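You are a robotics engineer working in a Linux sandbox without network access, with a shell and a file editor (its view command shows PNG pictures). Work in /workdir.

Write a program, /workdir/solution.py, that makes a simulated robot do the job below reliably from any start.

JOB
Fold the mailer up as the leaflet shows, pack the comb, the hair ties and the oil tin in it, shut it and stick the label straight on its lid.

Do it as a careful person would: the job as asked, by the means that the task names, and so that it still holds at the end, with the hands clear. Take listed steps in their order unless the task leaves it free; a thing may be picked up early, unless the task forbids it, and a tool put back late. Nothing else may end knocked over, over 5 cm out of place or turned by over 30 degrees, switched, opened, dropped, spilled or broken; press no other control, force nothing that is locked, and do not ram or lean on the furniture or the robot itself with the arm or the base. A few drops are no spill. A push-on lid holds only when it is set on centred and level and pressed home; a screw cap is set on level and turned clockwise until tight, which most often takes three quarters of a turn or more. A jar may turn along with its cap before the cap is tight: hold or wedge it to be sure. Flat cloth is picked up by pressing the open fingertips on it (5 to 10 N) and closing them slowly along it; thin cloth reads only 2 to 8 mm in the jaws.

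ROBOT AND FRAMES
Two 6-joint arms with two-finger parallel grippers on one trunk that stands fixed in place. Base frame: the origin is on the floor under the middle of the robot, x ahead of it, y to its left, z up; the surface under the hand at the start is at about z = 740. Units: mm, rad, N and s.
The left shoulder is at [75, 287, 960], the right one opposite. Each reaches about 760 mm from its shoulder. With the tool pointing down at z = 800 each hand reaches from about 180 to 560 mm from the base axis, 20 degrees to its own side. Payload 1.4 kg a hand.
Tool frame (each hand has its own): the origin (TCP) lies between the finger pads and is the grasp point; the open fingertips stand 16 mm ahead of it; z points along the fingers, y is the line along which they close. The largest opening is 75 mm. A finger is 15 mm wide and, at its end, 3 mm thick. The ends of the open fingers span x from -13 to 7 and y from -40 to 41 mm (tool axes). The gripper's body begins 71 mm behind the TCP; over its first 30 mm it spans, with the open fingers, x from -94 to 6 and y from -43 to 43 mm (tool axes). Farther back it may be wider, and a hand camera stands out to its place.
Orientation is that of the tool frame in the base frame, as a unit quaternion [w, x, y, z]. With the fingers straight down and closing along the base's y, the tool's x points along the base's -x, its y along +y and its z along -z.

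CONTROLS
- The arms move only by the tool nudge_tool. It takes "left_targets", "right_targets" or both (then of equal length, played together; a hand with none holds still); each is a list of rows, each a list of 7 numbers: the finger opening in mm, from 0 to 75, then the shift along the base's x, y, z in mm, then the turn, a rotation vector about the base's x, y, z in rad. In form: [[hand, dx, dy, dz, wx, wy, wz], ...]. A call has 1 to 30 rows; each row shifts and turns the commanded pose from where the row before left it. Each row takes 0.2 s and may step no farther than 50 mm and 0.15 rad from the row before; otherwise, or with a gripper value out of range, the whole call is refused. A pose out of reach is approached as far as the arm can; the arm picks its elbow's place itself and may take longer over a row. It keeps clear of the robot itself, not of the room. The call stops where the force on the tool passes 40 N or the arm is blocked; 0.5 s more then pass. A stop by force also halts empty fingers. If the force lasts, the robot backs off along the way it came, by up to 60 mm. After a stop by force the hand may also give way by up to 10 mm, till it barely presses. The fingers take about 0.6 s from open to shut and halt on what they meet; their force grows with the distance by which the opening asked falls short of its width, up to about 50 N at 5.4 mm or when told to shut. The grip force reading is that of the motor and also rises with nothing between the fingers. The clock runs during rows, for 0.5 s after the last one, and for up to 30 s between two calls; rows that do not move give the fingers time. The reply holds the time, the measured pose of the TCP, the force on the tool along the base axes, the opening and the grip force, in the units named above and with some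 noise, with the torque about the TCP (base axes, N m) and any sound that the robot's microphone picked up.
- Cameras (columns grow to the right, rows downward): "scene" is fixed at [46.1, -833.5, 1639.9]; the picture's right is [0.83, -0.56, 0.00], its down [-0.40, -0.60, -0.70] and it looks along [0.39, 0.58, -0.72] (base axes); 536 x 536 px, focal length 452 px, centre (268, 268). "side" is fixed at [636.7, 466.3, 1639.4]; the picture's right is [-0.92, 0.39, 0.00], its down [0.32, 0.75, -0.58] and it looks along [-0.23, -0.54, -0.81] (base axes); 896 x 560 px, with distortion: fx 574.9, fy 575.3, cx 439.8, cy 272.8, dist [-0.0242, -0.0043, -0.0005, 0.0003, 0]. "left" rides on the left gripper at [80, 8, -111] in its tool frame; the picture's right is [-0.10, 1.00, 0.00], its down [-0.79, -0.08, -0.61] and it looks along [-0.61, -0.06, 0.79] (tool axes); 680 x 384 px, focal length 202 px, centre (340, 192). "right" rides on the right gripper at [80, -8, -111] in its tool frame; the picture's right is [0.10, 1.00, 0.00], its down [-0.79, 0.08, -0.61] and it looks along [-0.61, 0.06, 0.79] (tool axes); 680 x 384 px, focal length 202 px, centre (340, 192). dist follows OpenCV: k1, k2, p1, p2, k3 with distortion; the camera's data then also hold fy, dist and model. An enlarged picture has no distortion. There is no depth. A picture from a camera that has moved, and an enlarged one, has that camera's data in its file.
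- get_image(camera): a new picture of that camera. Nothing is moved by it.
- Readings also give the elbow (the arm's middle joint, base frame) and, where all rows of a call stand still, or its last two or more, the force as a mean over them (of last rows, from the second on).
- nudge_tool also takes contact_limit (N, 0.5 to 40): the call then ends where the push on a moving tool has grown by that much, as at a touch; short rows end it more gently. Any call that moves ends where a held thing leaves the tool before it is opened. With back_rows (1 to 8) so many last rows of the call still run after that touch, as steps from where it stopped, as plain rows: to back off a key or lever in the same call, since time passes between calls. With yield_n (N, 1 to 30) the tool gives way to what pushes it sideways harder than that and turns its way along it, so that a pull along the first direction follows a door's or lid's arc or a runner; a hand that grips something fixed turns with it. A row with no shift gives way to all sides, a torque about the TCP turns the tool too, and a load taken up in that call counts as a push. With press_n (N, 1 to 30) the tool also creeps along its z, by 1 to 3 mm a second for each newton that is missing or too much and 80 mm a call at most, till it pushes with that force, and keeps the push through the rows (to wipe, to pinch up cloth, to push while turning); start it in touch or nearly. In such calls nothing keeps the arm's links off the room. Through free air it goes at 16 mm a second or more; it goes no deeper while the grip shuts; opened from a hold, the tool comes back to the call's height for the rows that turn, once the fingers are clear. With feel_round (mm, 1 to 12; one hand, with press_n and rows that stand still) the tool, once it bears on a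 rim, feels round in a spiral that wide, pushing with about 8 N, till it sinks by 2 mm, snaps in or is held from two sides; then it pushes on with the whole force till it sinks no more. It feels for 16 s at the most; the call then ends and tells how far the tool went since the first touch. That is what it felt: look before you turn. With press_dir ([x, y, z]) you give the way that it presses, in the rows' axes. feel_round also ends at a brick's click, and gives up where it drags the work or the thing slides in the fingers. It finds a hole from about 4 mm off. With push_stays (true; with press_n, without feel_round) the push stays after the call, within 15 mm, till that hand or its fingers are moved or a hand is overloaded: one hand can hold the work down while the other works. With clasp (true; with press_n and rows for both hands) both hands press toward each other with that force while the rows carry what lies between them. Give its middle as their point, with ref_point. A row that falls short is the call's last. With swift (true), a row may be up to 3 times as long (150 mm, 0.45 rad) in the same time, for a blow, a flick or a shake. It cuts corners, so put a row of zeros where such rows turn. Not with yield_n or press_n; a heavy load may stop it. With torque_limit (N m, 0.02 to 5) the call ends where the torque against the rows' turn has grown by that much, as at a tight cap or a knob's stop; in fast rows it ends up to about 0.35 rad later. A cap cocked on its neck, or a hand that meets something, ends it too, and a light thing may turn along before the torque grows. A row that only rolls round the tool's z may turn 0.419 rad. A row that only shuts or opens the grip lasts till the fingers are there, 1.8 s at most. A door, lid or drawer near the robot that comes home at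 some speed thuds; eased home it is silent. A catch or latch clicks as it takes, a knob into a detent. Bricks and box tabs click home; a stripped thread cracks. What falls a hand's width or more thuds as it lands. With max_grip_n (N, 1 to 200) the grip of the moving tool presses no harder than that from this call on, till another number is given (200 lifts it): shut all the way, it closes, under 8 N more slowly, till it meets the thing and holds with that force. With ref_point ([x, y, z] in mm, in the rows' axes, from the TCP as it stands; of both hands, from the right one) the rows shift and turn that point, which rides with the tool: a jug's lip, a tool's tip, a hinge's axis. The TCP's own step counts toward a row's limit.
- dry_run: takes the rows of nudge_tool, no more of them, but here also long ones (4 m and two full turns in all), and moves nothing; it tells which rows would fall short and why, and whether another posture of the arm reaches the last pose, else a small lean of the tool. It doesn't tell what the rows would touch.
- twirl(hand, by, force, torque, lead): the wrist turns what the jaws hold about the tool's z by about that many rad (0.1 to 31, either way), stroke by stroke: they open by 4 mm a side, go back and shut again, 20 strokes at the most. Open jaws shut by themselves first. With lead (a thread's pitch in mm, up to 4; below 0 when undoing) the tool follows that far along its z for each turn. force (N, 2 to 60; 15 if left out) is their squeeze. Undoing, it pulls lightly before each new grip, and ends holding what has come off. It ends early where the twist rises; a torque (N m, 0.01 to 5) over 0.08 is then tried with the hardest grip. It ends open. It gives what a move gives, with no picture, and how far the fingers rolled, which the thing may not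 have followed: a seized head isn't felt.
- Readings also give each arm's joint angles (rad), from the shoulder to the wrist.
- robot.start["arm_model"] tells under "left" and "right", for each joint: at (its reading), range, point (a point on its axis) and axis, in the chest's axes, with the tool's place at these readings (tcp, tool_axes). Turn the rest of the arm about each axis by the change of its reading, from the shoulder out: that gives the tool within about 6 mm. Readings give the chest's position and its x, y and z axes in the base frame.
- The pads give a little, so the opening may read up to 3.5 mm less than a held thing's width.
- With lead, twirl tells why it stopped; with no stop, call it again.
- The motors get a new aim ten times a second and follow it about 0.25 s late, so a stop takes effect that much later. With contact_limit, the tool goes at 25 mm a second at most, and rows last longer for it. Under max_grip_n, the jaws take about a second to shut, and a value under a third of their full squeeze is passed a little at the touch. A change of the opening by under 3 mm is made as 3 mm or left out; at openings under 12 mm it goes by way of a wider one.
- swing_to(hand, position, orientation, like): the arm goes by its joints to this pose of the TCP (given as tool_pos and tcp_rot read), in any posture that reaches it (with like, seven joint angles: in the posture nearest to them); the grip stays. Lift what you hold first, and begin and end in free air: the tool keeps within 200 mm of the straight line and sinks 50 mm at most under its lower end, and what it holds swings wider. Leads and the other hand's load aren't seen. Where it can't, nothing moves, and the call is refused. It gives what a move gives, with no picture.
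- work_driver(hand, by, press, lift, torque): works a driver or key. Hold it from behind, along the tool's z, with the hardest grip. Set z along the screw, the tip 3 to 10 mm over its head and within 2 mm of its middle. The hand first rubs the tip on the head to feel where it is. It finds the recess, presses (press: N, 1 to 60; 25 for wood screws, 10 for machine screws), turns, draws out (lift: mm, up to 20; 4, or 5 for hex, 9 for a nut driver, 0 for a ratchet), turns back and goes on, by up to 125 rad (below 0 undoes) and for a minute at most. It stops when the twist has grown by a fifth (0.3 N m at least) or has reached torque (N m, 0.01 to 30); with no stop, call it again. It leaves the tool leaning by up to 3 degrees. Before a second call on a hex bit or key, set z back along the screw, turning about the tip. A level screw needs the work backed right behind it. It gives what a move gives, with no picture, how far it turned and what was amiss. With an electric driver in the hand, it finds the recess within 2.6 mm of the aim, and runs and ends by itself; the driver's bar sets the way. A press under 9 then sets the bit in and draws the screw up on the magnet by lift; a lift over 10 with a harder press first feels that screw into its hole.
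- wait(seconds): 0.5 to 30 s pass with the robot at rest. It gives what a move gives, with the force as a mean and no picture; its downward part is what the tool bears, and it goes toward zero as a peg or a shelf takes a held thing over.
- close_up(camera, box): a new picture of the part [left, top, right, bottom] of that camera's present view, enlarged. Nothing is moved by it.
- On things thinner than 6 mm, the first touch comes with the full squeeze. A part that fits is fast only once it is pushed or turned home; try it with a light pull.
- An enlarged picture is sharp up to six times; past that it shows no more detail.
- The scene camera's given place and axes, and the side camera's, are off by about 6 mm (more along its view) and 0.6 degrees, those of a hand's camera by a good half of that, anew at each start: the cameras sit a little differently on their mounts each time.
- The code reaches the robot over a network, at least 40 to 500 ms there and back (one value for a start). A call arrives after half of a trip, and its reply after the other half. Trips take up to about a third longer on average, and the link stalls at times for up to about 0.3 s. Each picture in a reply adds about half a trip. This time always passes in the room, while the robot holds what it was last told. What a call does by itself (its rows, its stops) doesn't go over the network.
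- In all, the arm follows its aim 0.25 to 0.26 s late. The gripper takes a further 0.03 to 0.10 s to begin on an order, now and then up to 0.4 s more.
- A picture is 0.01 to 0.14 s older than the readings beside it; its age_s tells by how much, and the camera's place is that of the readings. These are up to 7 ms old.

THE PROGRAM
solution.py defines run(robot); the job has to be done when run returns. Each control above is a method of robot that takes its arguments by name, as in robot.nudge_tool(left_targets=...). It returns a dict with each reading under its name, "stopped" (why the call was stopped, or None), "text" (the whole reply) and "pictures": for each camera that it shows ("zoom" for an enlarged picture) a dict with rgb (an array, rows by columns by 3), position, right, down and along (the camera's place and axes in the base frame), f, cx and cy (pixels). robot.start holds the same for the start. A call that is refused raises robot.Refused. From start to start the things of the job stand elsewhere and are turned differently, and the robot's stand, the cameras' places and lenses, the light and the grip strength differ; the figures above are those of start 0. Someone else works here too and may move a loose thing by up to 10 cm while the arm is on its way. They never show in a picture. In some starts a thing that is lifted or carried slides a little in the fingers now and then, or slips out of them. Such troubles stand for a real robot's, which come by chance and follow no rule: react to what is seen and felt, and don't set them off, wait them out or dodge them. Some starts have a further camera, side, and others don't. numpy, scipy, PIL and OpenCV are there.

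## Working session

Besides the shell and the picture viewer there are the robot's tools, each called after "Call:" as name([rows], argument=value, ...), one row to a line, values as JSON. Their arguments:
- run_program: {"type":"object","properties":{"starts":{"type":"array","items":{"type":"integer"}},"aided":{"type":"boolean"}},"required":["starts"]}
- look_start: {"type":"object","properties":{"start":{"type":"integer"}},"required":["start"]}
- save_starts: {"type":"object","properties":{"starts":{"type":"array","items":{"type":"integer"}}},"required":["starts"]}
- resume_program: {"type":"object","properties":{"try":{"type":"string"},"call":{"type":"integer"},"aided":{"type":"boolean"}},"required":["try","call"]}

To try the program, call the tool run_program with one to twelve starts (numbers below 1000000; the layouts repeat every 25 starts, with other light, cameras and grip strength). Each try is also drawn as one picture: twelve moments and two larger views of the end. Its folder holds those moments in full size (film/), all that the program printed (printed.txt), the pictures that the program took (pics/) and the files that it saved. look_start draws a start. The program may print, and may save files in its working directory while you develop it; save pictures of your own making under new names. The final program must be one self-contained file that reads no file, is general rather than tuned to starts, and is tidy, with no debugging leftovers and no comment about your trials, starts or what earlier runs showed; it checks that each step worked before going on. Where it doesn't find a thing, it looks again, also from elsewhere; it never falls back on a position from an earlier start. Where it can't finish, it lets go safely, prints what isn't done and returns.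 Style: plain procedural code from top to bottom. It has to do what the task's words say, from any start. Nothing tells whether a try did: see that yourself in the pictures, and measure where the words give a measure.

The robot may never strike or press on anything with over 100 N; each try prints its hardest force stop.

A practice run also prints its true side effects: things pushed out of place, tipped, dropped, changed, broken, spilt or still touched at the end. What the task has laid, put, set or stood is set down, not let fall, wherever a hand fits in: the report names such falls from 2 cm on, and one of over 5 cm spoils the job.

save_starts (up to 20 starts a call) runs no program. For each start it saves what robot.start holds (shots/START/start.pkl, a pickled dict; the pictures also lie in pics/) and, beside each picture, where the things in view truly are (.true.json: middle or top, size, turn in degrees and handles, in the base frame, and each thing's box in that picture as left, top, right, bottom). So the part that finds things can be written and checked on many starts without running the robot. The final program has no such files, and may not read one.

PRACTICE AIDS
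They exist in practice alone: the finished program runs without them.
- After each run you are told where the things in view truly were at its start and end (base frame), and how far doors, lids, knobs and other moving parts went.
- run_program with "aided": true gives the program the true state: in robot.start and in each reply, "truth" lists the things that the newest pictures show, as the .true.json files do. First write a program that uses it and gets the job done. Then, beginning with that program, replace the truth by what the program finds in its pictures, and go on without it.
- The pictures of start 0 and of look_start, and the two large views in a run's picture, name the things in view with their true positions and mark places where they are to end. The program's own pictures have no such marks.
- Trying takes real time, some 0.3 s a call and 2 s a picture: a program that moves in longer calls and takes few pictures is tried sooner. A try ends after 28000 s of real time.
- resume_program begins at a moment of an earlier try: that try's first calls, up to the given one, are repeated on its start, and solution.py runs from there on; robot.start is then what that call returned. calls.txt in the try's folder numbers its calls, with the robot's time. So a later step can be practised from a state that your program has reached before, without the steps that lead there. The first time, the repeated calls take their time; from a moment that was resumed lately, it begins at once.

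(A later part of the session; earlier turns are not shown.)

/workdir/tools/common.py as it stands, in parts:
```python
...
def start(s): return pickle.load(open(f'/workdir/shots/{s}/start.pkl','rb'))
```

View /workdir/view/scenes0.png

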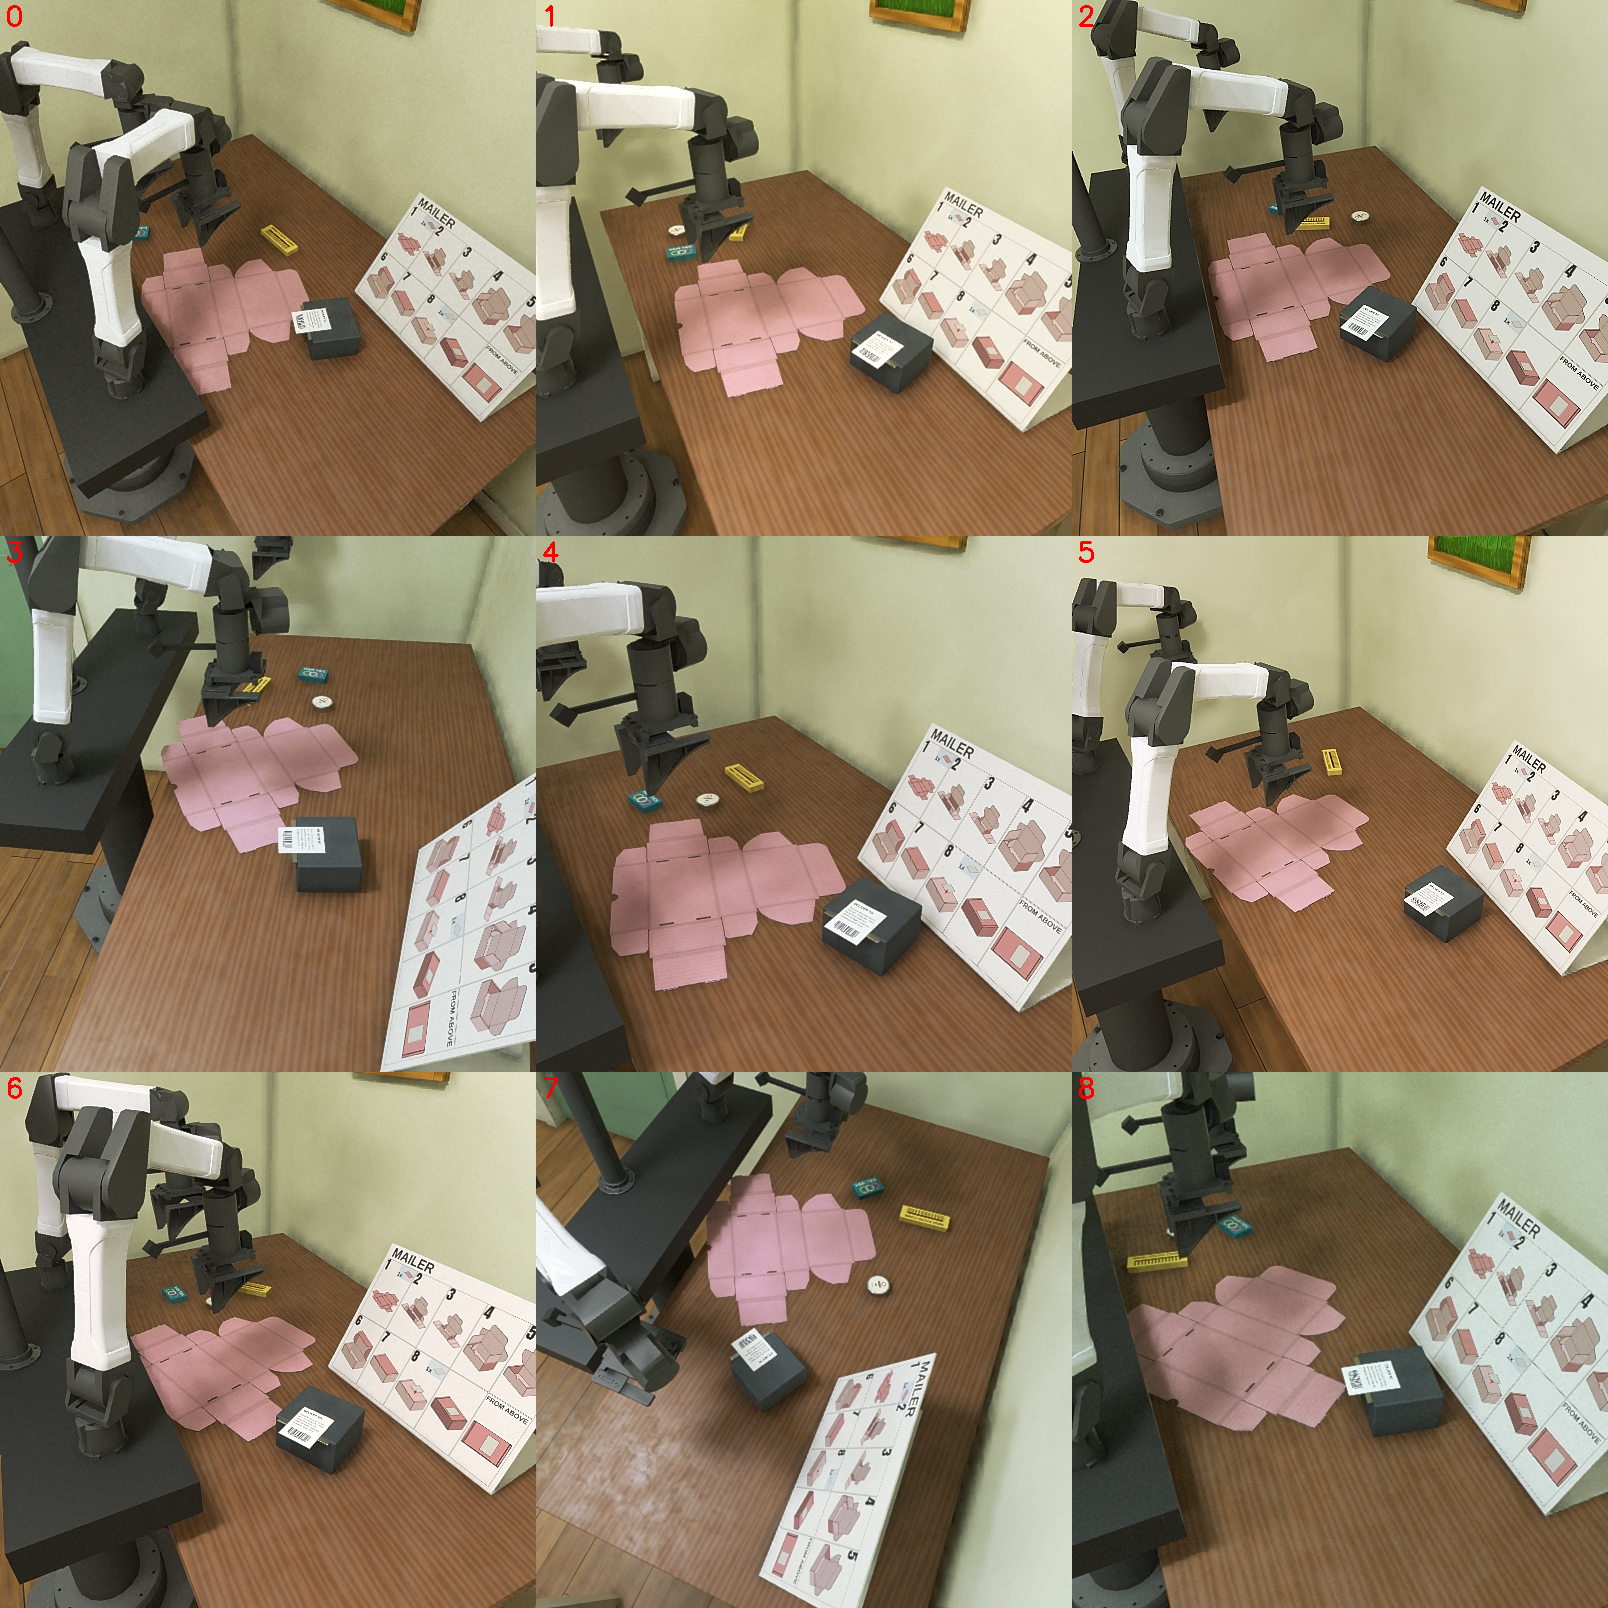

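View /workdir/view/scenes1.png

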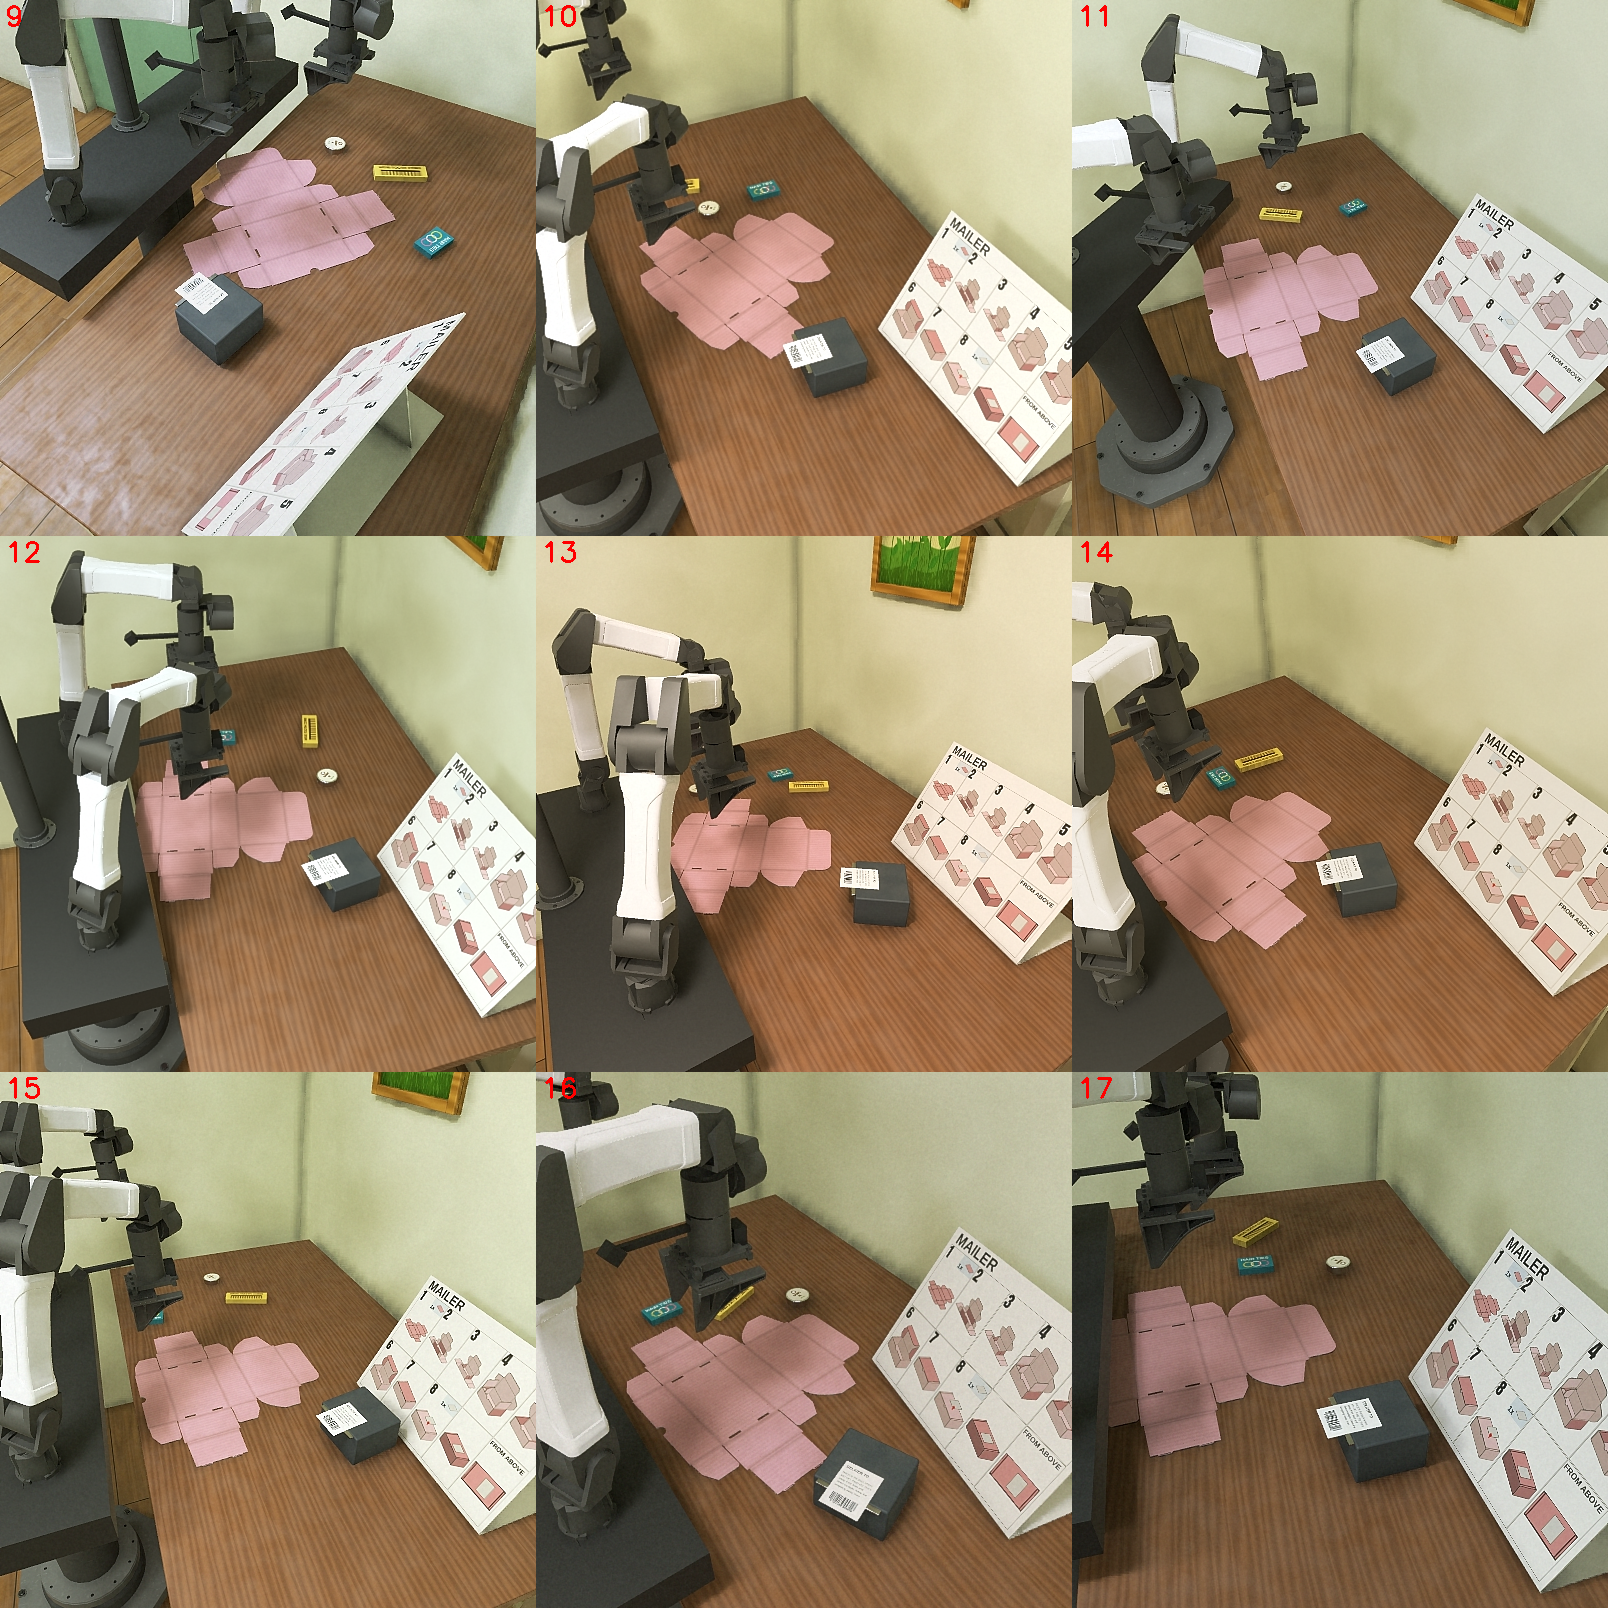

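View /workdir/view/scenes2.png

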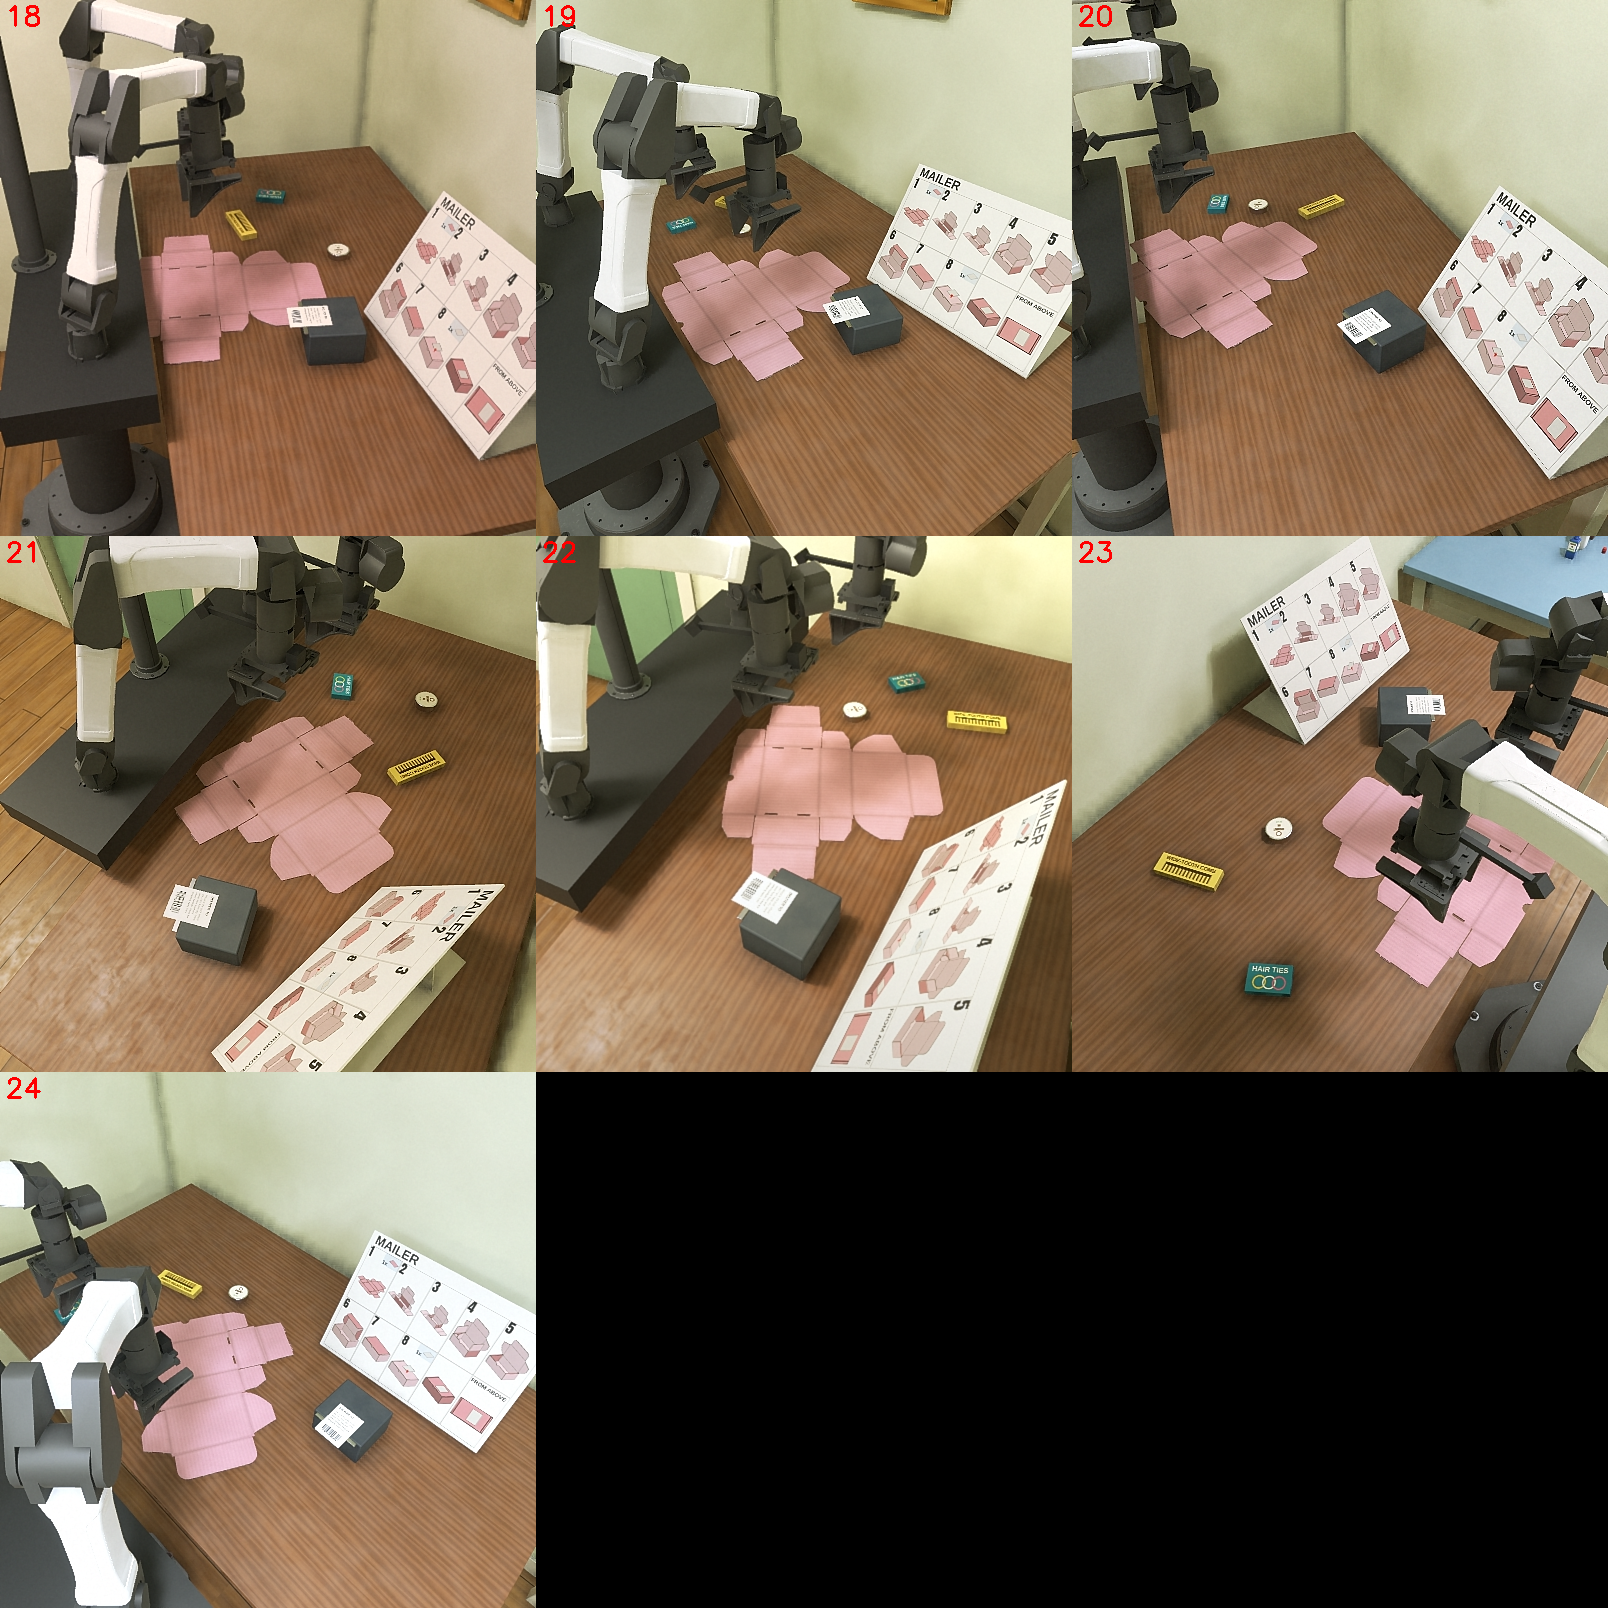

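```bash
cd /workdir; cat > solution.py <<'E'
import numpy as np, cv2, pickle
def run(robot):
    print({k:v for k,v in robot.start.items() if k not in('pictures','text','arm_model','scene','left','right','side')})
    for box in [(355,190,536,440),(380,190,470,280),(430,220,536,326),(355,270,445,360),(400,300,536,436)]:
        r=robot.close_up(camera='scene',box=list(box))
        print(r['text'],{k:(v if k!='rgb' else v.shape) for k,v in r['pictures']['zoom'].items()})
    r=robot.close_up(camera='scene',box=[120,200,330,410])
    r=robot.close_up(camera='scene',box=[270,280,370,380])
    r=robot.wait(seconds=0.5)
    print(r.keys())
    r=robot.nudge_tool(left_targets=[[75,0,0,10,0,0,0]])
    print(r.keys(), r['pictures'].keys(), r['text'])
E
```

```text
(no output)
```

Call:
run_program(starts=[11], aided=true)

```text
start 11: the program ran to its end; ended at 4 s after 9 calls; force stops 0; side effects: none; picture: runs/003_start11/film.png
truly, at the start (base frame, mm): mailer middle [388.0, 136.0, 741.0], turned -50.0 degrees; comb middle [299.0, 467.0, 748.0], turned -168.0 degrees; mailer inside top [391.0, 139.0, 743.0], turned -50.0 degrees; hair ties middle [494.0, 578.0, 748.0], turned -123.0 degrees; oil tin middle [247.0, 603.0, 749.0], turned -173.0 degrees; label middle [729.0, 24.0, 815.0], turned -41.0 degrees; mailer front wall middle [318.0, 78.0, 741.0], turned to -0.0 degrees (shut 90.0, open 0.0); mailer right front ear middle [397.0, -14.0, 741.0], turned to -0.0 degrees (shut 90.0, open 0.0); mailer left inner wall middle [259.0, 291.0, 741.0], turned to 0.0 degrees (shut 90.0, open 0.0); mailer left front ear middle [241.0, 172.0, 741.0], turned to -0.0 degrees (shut 90.0, open 0.0); mailer left back ear middle [380.0, 287.0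, 741.0], turned to 0.0 degrees (shut 90.0, open 0.0); mailer left wall top middle [281.0, 264.0, 741.0], turned to 0.0 degrees (shut 90.0, open 0.0); mailer left lid wing middle [457.0, 338.0, 741.0], turned to 0.0 degrees (shut 90.0, open 0.0); mailer left outer wall middle [304.0, 237.0, 741.0], turned to -0.0 degrees (shut 90.0, open 0.0); mailer right outer wall middle [472.0, 36.0, 741.0], turned to -0.0 degrees (shut 90.0, open 0.0); mailer right wall top middle [495.0, 8.0, 741.0], turned to 0.0 degrees (shut 90.0, open 0.0)
truly, at the end (base frame, mm): mailer middle [388.0, 136.0, 741.0], turned -50.0 degrees; comb middle [299.0, 467.0, 748.0], turned -168.0 degrees; mailer inside top [391.0, 139.0, 743.0], turned -50.0 degrees; hair ties middle [494.0, 578.0, 748.0], turned -123.0 degrees; oil tin middle [247.0, 603.0, 749.0], turned -173.0 degrees; label middle [729.0, 24.0, 815.0], turned -41.0 degrees; mailer front wall middle [318.0, 78.0, 741.0], turned to -0.0 degrees (shut 90.0, open 0.0); mailer right front ear middle [397.0, -14.0, 741.0], turned to -0.0 degrees (shut 90.0, open 0.0); mailer left inner wall middle [259.0, 291.0, 741.0], turned to 0.0 degrees (shut 90.0, open 0.0); mailer left front ear middle [241.0, 172.0, 741.0], turned to -0.0 degrees (shut 90.0, open 0.0); mailer left back ear middle [380.0, 287.0, 741.0], turned to 0.0 degrees (shut 90.0, open 0.0); mailer left wall top middle [281.0, 264.0, 741.0], turned to 0.0 degrees (shut 90.0, open 0.0); mailer left lid wing middle [457.0, 338.0, 741.0], turned to 0.0 degrees (shut 90.0, open 0.0); mailer left outer wall middle [304.0, 237.0, 741.0], turned to -0.0 degrees (shut 90.0, open 0.0); mailer right outer wall middle [472.0, 36.0, 741.0], turned to -0.0 degrees (shut 90.0, open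 0.0); mailer right wall top middle [495.0, 8.0, 741.0], turned to 0.0 degrees (shut 90.0, open 0.0)
truly, parts that move: mailer front wall turns from 90 (shut) to 0 (open) degrees: -0 at the start, -0 to -0 on the way, -0 at the end; mailer right front ear turns from 90 (shut) to 0 (open) degrees: -0 at the start, -0 to -0 on the way, -0 at the end; mailer left inner wall turns from 90 (shut) to 0 (open) degrees: 0 at the start, 0 to 0 on the way, 0 at the end; mailer left front ear turns from 90 (shut) to 0 (open) degrees: -0 at the start, -0 to -0 on the way, -0 at the end; mailer left back ear turns from 90 (shut) to 0 (open) degrees: 0 at the start, 0 to 0 on the way, 0 at the end; mailer left wall top turns from 90 (shut) to 0 (open) degrees: 0 at the start, 0 to 0 on the way, 0 at the end; mailer left lid wing turns from 90 (shut) to 0 (open) degrees: 0 at the start, 0 to 0 on the way, 0 at the end; mailer left outer wall turns from 90 (shut) to 0 (open) degrees: -0 at the start, -0 to -0 on the way, -0 at the end
6 times; it has an f, cx and cy of its own {'position': array([ 832.1, -526.2, 1570.1]), 'right': array([0.9442, 0.3294, 0.    ]), 'down': array([ 0.2246, -0.6439, -0.7314]), 'along': array([-0.2409,  0.6906, -0.682 ]), 'f': 2277.8, 'cx': -819.2, 'cy': 242.7, 'age_s': 0.132, 'rgb': (536, 536, 3)}
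5.96 times; it has an f, cx and cy of its own {'position': array([ 832.1, -526.2, 1570.1]), 'right': array([0.9442, 0.3294, 0.    ]), 'down': array([ 0.2246, -0.6439, -0.7314]), 'along': array([-0.2409,  0.6906, -0.682 ]), 'f': 2682.8, 'cx': -518.1, 'cy': -11.9, 'age_s': 0.134, 'rgb': (536, 536, 3)}
3.94 times; it has an f, cx and cy of its own {'position': array([ 832.1, -526.2, 1570.1]), 'right': array([0.9442, 0.3294, 0.    ]), 'down': array([ 0.2246, -0.6439, -0.7314]), 'along': array([-0.2409,  0.6906, -0.682 ]), 'f': 1775.4, 'cx': -520.2, 'cy': -126.1, 'age_s': 0.137, 'rgb': (536, 536, 3)}
dict_keys(['stopped', 'text', 'clock', 'left_tool_pos', 'left_tcp_rot', 'left_ft_force', 'left_mean force', 'left_torque', 'left_width', 'left_finger_force', 'left_joint angles', 'left_elbow', 'right_tool_pos', 'right_tcp_rot', 'right_ft_force', 'right_mean force', 'right_torque', 'right_width', 'right_finger_force', 'right_joint angles', 'right_elbow', 'chest position', 'chest axes', 'truth', 'pictures'])
dict_keys(['stopped', 'text', 'clock', 'left_tool_pos', 'left_tcp_rot', 'left_ft_force', 'left_torque', 'left_width', 'left_finger_force', 'left_joint angles', 'left_elbow', 'right_tool_pos', 'right_tcp_rot', 'right_ft_force', 'right_torque', 'right_width', 'right_finger_force', 'right_joint angles', 'right_elbow', "left joints allow a turn about the tool's z of", 'chest position', 'chest axes', 'truth', 'pictures']) dict_keys([]) clock: 3.9
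left_tool_pos: [297.1, 450.5, 956.9]
left_tcp_rot: [-0.004, -0.003, 1.0, 0.003]
left_ft_force: [-0.7, 0.2, -2.1]
left_torque: [0.0, -0.02, 0.02]
left_width: 75.1
left_finger_force: 0.1
left_joint angles: [-0.489, 0.187, 0.0, 1.712, 1.246, 1.578, -0.482]
left_elbow: [120.9, 332.0, 1219.0]
right_tool_pos: [269.9, 12.1, 979.2]
right_tcp_rot: [0.002, -0.01, 1.0, 0.004]
right_ft_force: [0.3, 0.2, -0.2]
right_torque: [0.02, 0.0, 0.02]
right_width: 75.1
right_finger_force: 0.0
right_joint angles: [0.888, 0.518, 0.0, 1.171, 1.445, 1.569, 0.869]
right_elbow: [155.0, -183.1, 1189.0]
left joints allow a turn about the tool's z of: [1.571, -2.618]
chest position: [-0.1, 0.1, 959.8]
chest axes: [[1.0, 0.0, 0.0], [0.0, 1.0, 0.0], [0.0, 0.0, 1.0]]
```

```bash
cd /workdir; ls -R runs | head -60; cat runs/003_start11/calls.txt; head -c 5000 runs/003_start11/printed.txt
```

```text
runs:
003_start11

runs/003_start11:
calls.txt
film
film.png
pics
printed.txt
solution.py

runs/003_start11/film:
00_0s.png
01_0s.png
02_0s.png
03_0s.png
04_0s.png
05_0s.png
06_4s.png
07_4s.png
08_4s.png
09_4s.png
10_4s.png
11_4s.png

runs/003_start11/pics:
000_left.json
000_left.png
000_right.json
000_right.png
000_scene.json
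000_scene.png
000_side.json
000_side.png
001_zoom.json
001_zoom.png
002_zoom.json
002_zoom.png
003_zoom.json
003_zoom.png
004_zoom.json
004_zoom.png
005_zoom.json
005_zoom.png
006_zoom.json
006_zoom.png
007_zoom.json
007_zoom.png
1 0.1 s close_up
2 0.4 s close_up
3 0.7 s close_up
4 0.9 s close_up
5 1.2 s close_up
6 1.5 s close_up
7 1.8 s close_up
8 3.0 s wait
9 3.9 s nudge_tool
{'stopped': None, 'clock': 0.0, 'left_tool_pos': [298.2, 451.9, 953.6], 'left_tcp_rot': [-0.001, -0.004, 1.0, 0.004], 'left_ft_force': [-0.2, 0.8, 0.1], 'left_torque': [0.02, -0.04, 0.0], 'left_width': 75.1, 'left_finger_force': 0.0, 'left_joint angles': [-0.49, 0.187, 0.0, 1.724, 1.227, 1.578, -0.482], 'left_elbow': [121.0, 333.1, 1219.0], 'right_tool_pos': [270.1, 11.9, 979.2], 'right_tcp_rot': [0.002, -0.01, 1.0, 0.004], 'right_ft_force': [-0.1, 0.8, -0.2], 'right_torque': [-0.04, 0.01, 0.02], 'right_width': 75.1, 'right_finger_force': 0.0, 'right_joint angles': [0.888, 0.518, 0.0, 1.171, 1.445, 1.569, 0.869], 'right_elbow': [155.0, -183.1, 1189.0], 'chest position': [-0.1, 0.1, 959.8], 'chest axes': [[1.0, 0.0, 0.0], [0.0, 1.0, 0.0], [0.0, 0.0, 1.0]], 'truth': [{'name': 'mailer', 'centre': [388.0, 136.0, 741.0], 'size': [196.0, 118.0, 3.0], 'yaw': -50.0, 'tilt': 0, 'foot_top_z': [740.0, 743.0]}, {'name': 'comb', 'centre': [299.0, 467.0, 748.0], 'size': [125.0, 40.0, 16.0], 'yaw': -168.0, 'tilt': 0, 'foot_top_z': [740.0, 756.0]}, {'name': 'mailer inside', 'top': [391.0, 139.0, 743.0], 'size': [152.0, 91.0], 'yaw': -50.0}, {'name': 'hair ties', 'centre': [494.0, 578.0, 748.0], 'size': [75.0, 48.0, 16.0], 'yaw': -123.0, 'tilt': 0, 'foot_top_z': [740.0, 756.0]}, {'name': 'oil tin', 'centre': [247.0, 603.0, 749.0], 'size': [52.0, 52.0, 18.0], 'yaw': -173.0, 'tilt': 0, 'foot_top_z': [740.0, 758.0]},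 {'name': 'label', 'centre': [729.0, 24.0, 815.0], 'size': [60.0, 80.0, 0.0], 'yaw': -41.0, 'tilt': 0, 'foot_top_z': [815.0, 816.0]}, {'name': 'mailer front wall', 'centre': [318.0, 78.0, 741.0], 'moves': 'turns', 'axis': [-0.64, 0.77, 0.0], 'pivot': [343.0, 99.0, 741.0], 'now': -0.0, 'shut_open': [90.0, 0.0]}, {'name': 'mailer right front ear', 'centre': [397.0, -14.0, 741.0], 'handles': [[413.0, -28.0, 741.0]], 'moves': 'turns', 'axis': [-0.77, -0.64, 0.0], 'pivot': [378.0, 4.0, 741.0], 'now': -0.0, 'shut_open': [90.0, 0.0]}, {'name': 'mailer left inner wall', 'centre': [259.0, 291.0, 741.0], 'handles': [[243.0, 310.0, 741.0]], 'moves': 'turns', 'axis': [0.77, 0.64, 0.0], 'pivot': [279.0, 267.0, 741.0], 'now': 0.0, 'shut_open': [90.0, 0.0]}, {'name': 'mailer left front ear', 'centre': [241.0, 172.0, 741.0], 'handles': [[231.0, 190.0, 741.0]], 'moves': 'turns', 'axis': [0.77, 0.64, 0.0], 'pivot': [257.0, 150.0, 741.0], 'now': -0.0, 'shut_open': [90.0, 0.0]}, {'name': 'mailer left back ear', 'centre': [380.0, 287.0, 741.0], 'handles': [[363.0, 301.0, 741.0]], 'moves': 'turns', 'axis': [0.77, 0.64, 0.0], 'pivot': [398.0, 268.0, 741.0], 'now': 0.0, 'shut_open': [90.0, 0.0]}, {'name': 'mailer left wall top', 'centre': [281.0, 264.0, 741.0], 'moves': 'turns', 'axis': [0.77, 0.64, 0.0], 'pivot': [284.0, 262.0, 741.0], 'now': 0.0, 'shut_open': [90.0, 0.0]}, {'name': 'mailer left lid wing', 'centre': [457.0, 338.0, 741.0], 'handles': [[450.0, 364.0, 741.0]], 'moves': 'turns', 'axis': [0.77, 0.64, 0.0], 'pivot': [470.0, 319.0, 741.0], 'now': 0.0, 'shut_open': [90.0, 0.0]}, {'name': 'mailer left outer wall', 'centre': [304.0, 237.0, 741.0], 'moves': 'turns', 'axis': [0.77, 0.64, 0.0], 'pivot': [325.0, 212.0, 741.0], 'now': -0.0, 'shut_open': [90.0, 0.0]}, {'name': 'mailer right outer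 wall', 'centre': [472.0, 36.0, 741.0], 'moves': 'turns', 'axis': [-0.77, -0.64, 0.0], 'pivot': [451.0, 61.0, 741.0], 'now': -0.0, 'shut_open': [90.0, 0.0]}, {'name': 'mailer right wall top', 'centre': [495.0, 8.0, 741.0], 'moves': 'turns', 'axis': [-0.77, -0.64, 0.0], 'pivot': [493.0, 11.0, 741.0], 'now': 0.0, 'shut_open': [90.0, 0.0]}]}
2.14 times; it has an f, cx and cy of its own {'position': array([ 832.1, -526.2, 1570.1]), 'right': array([0.9442, 0.3294, 0.    ]), 'down': array([ 0.2246, -0.6439, -0.7314]), 'along': array([-0.2409,  0.6906, -0.682 ]), 'f': 965.8, 'cx': -38.6, 'cy': 167.2, 'age_s': 0.137, 'rgb': (536, 536, 3)}
5.96 times; it has an f, cx and cy of its own {'position': array([ 832.1, -526.2, 1570.1]), 'right': array([0.9442, 0.3294, 0.    ]), 'down': array([ 0.2246, -0.6439, -0.7314]), 'along': array([-0.2409,  0.6906, -0.682 ]), 'f': 2682.8, 'cx': -667.0, 'cy': 464.5, 'age_s': 0.129, 'rgb': (536, 536, 3)}
5.06 times; it has an f, cx and cy of its own {'position': array([ 832.1, -526.2, 1570.1]), 'right': array([0.9442, 0.3294, 0.    ]), 'down': array([ 0.2246, -0.6439, -0.7314]), 'along': array([-0.2409,  0.6906, -0.682 ]), 'f': 2277.8, 'cx': -819.2, 'cy': 242.7, 'age_s': 0.132, 'rgb': (536, 536, 3)}
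5.96 times; it has an f, cx and cy of its own {'position': array([ 832.1, -526.2, 1570.1]), 'right': array([0.9442, 0.3294, 0.    ]), 'down': array([ 0.2246, -0.6439, -0.7314]), 'along': array([-0.2409,  0.6906, -0.682 ]), 'f': 2682.8, 'cx': -518.1, 'cy': -11.9, 'age_s': 0.134, 'rgb': (536, 536, 3)}
3.94 times; it has an f, cx and cy of its own {'position': array([ 832.1, -526.2, 1570.1]), 'right': array([0.9442, 0.3294, 0.    ]), 'down': array([ 0.2246, -0.6439, -0.7314]), 'along': array([-0.2409,  0.6906, -0.682 ]), 'f': 1775
```

```bash
cd /workdir; cat > solution.py <<'E'
import numpy as np, cv2, pickle
def run(robot):
    for box in [(335,190,415,270),(385,215,465,295),(430,240,536,346),(335,255,415,335),(380,280,460,360),(420,340,520,440),(120,220,320,420),(275,320,365,410)]:
        r=robot.close_up(camera='scene',box=list(box))
E
cat > tools/mont.py <<'E'
import sys,cv2,numpy as np
out=sys.argv[1]; cols=int(sys.argv[2]); w=int(sys.argv[3]); fs=sys.argv[4:]
ims=[cv2.imread(f) for f in fs]
h=max(int(round(w*i.shape[0]/i.shape[1])) for i in ims)
L=[]
for f,i in zip(fs,ims):
    r=cv2.resize(i,(w,int(round(w*i.shape[0]/i.shape[1]))),interpolation=cv2.INTER_AREA if i.shape[1]>w else cv2.INTER_CUBIC)
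    c=np.zeros((h,w,3),np.uint8); c[:r.shape[0]]=r
    t=f.split('/')[-1].rsplit('.',1)[0]
    cv2.putText(c,t,(4,16),0,0.5,(0,0,0),3);cv2.putText(c,t,(4,16),0,0.5,(0,255,255),1)
    L.append(c)
while len(L)%cols: L.append(L[0]*0)
cv2.imwrite(out,np.vstack([np.hstack(L[i:i+cols]) for i in range(0,len(L),cols)]))
E
```

```text
(no output)
```

Call:
run_program(starts=[11])

```text
start 11: the program ran to its end; ended at 2 s after 8 calls; force stops 0; side effects: none; picture: runs/004_start11/film.png
truly, at the start (base frame, mm): mailer middle [388.0, 136.0, 741.0], turned -50.0 degrees; comb middle [299.0, 467.0, 748.0], turned -168.0 degrees; mailer inside top [391.0, 139.0, 743.0], turned -50.0 degrees; hair ties middle [494.0, 578.0, 748.0], turned -123.0 degrees; oil tin middle [247.0, 603.0, 749.0], turned -173.0 degrees; label middle [729.0, 24.0, 815.0], turned -41.0 degrees; mailer front wall middle [318.0, 78.0, 741.0], turned to -0.0 degrees (shut 90.0, open 0.0); mailer right front ear middle [397.0, -14.0, 741.0], turned to -0.0 degrees (shut 90.0, open 0.0); mailer left inner wall middle [259.0, 291.0, 741.0], turned to 0.0 degrees (shut 90.0, open 0.0); mailer left front ear middle [241.0, 172.0, 741.0], turned to -0.0 degrees (shut 90.0, open 0.0); mailer left back ear middle [380.0, 287.0, 741.0], turned to 0.0 degrees (shut 90.0, open 0.0); mailer left wall top middle [281.0, 264.0, 741.0], turned to 0.0 degrees (shut 90.0, open 0.0); mailer left lid wing middle [457.0, 338.0, 741.0], turned to 0.0 degrees (shut 90.0, open 0.0); mailer left outer wall middle [304.0, 237.0, 741.0], turned to -0.0 degrees (shut 90.0, open 0.0); mailer right outer wall middle [472.0, 36.0, 741.0], turned to -0.0 degrees (shut 90.0, open 0.0); mailer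 right wall top middle [495.0, 8.0, 741.0], turned to 0.0 degrees (shut 90.0, open 0.0)
truly, at the end (base frame, mm): mailer middle [388.0, 136.0, 741.0], turned -50.0 degrees; comb middle [299.0, 467.0, 748.0], turned -168.0 degrees; mailer inside top [391.0, 139.0, 743.0], turned -50.0 degrees; hair ties middle [494.0, 578.0, 748.0], turned -123.0 degrees; oil tin middle [247.0, 603.0, 749.0], turned -173.0 degrees; label middle [729.0, 24.0, 815.0], turned -41.0 degrees; mailer front wall middle [318.0, 78.0, 741.0], turned to -0.0 degrees (shut 90.0, open 0.0); mailer right front ear middle [397.0, -14.0, 741.0], turned to -0.0 degrees (shut 90.0, open 0.0); mailer left inner wall middle [259.0, 291.0, 741.0], turned to 0.0 degrees (shut 90.0, open 0.0); mailer left front ear middle [241.0, 172.0, 741.0], turned to -0.0 degrees (shut 90.0, open 0.0); mailer left back ear middle [380.0, 287.0, 741.0], turned to 0.0 degrees (shut 90.0, open 0.0); mailer left wall top middle [281.0, 264.0, 741.0], turned to 0.0 degrees (shut 90.0, open 0.0); mailer left lid wing middle [457.0, 338.0, 741.0], turned to 0.0 degrees (shut 90.0, open 0.0); mailer left outer wall middle [304.0, 237.0, 741.0], turned to -0.0 degrees (shut 90.0, open 0.0); mailer right outer wall middle [472.0, 36.0, 741.0], turned to -0.0 degrees (shut 90.0, open 0.0); mailer right wall top middle [495.0, 8.0, 741.0], turned to 0.0 degrees (shut 90.0, open 0.0)
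truly, parts that move: mailer front wall turns from 90 (shut) to 0 (open) degrees: -0 at the start, -0 to -0 on the way, -0 at the end; mailer right front ear turns from 90 (shut) to 0 (open) degrees: -0 at the start, -0 to -0 on the way, -0 at the end; mailer left inner wall turns from 90 (shut) to 0 (open) degrees: 0 at the start, 0 to 0 on the way, 0 at the end; mailer left front ear turns from 90 (shut) to 0 (open) degrees: -0 at the start, -0 to -0 on the way, -0 at the end; mailer left back ear turns from 90 (shut) to 0 (open) degrees: 0 at the start, 0 to 0 on the way, 0 at the end; mailer left wall top turns from 90 (shut) to 0 (open) degrees: 0 at the start, 0 to 0 on the way, 0 at the end; mailer left lid wing turns from 90 (shut) to 0 (open) degrees: 0 at the start, 0 to 0 on the way, 0 at the end; mailer left outer wall turns from 90 (shut) to 0 (open) degrees: -0 at the start, -0 to -0 on the way, -0 at the end
```

```bash
cd /workdir; python3 tools/mont.py view/a.png 3 536 $(ls -d runs/* | tail -1)/pics/*zoom.png
```

```text
(no output)
```

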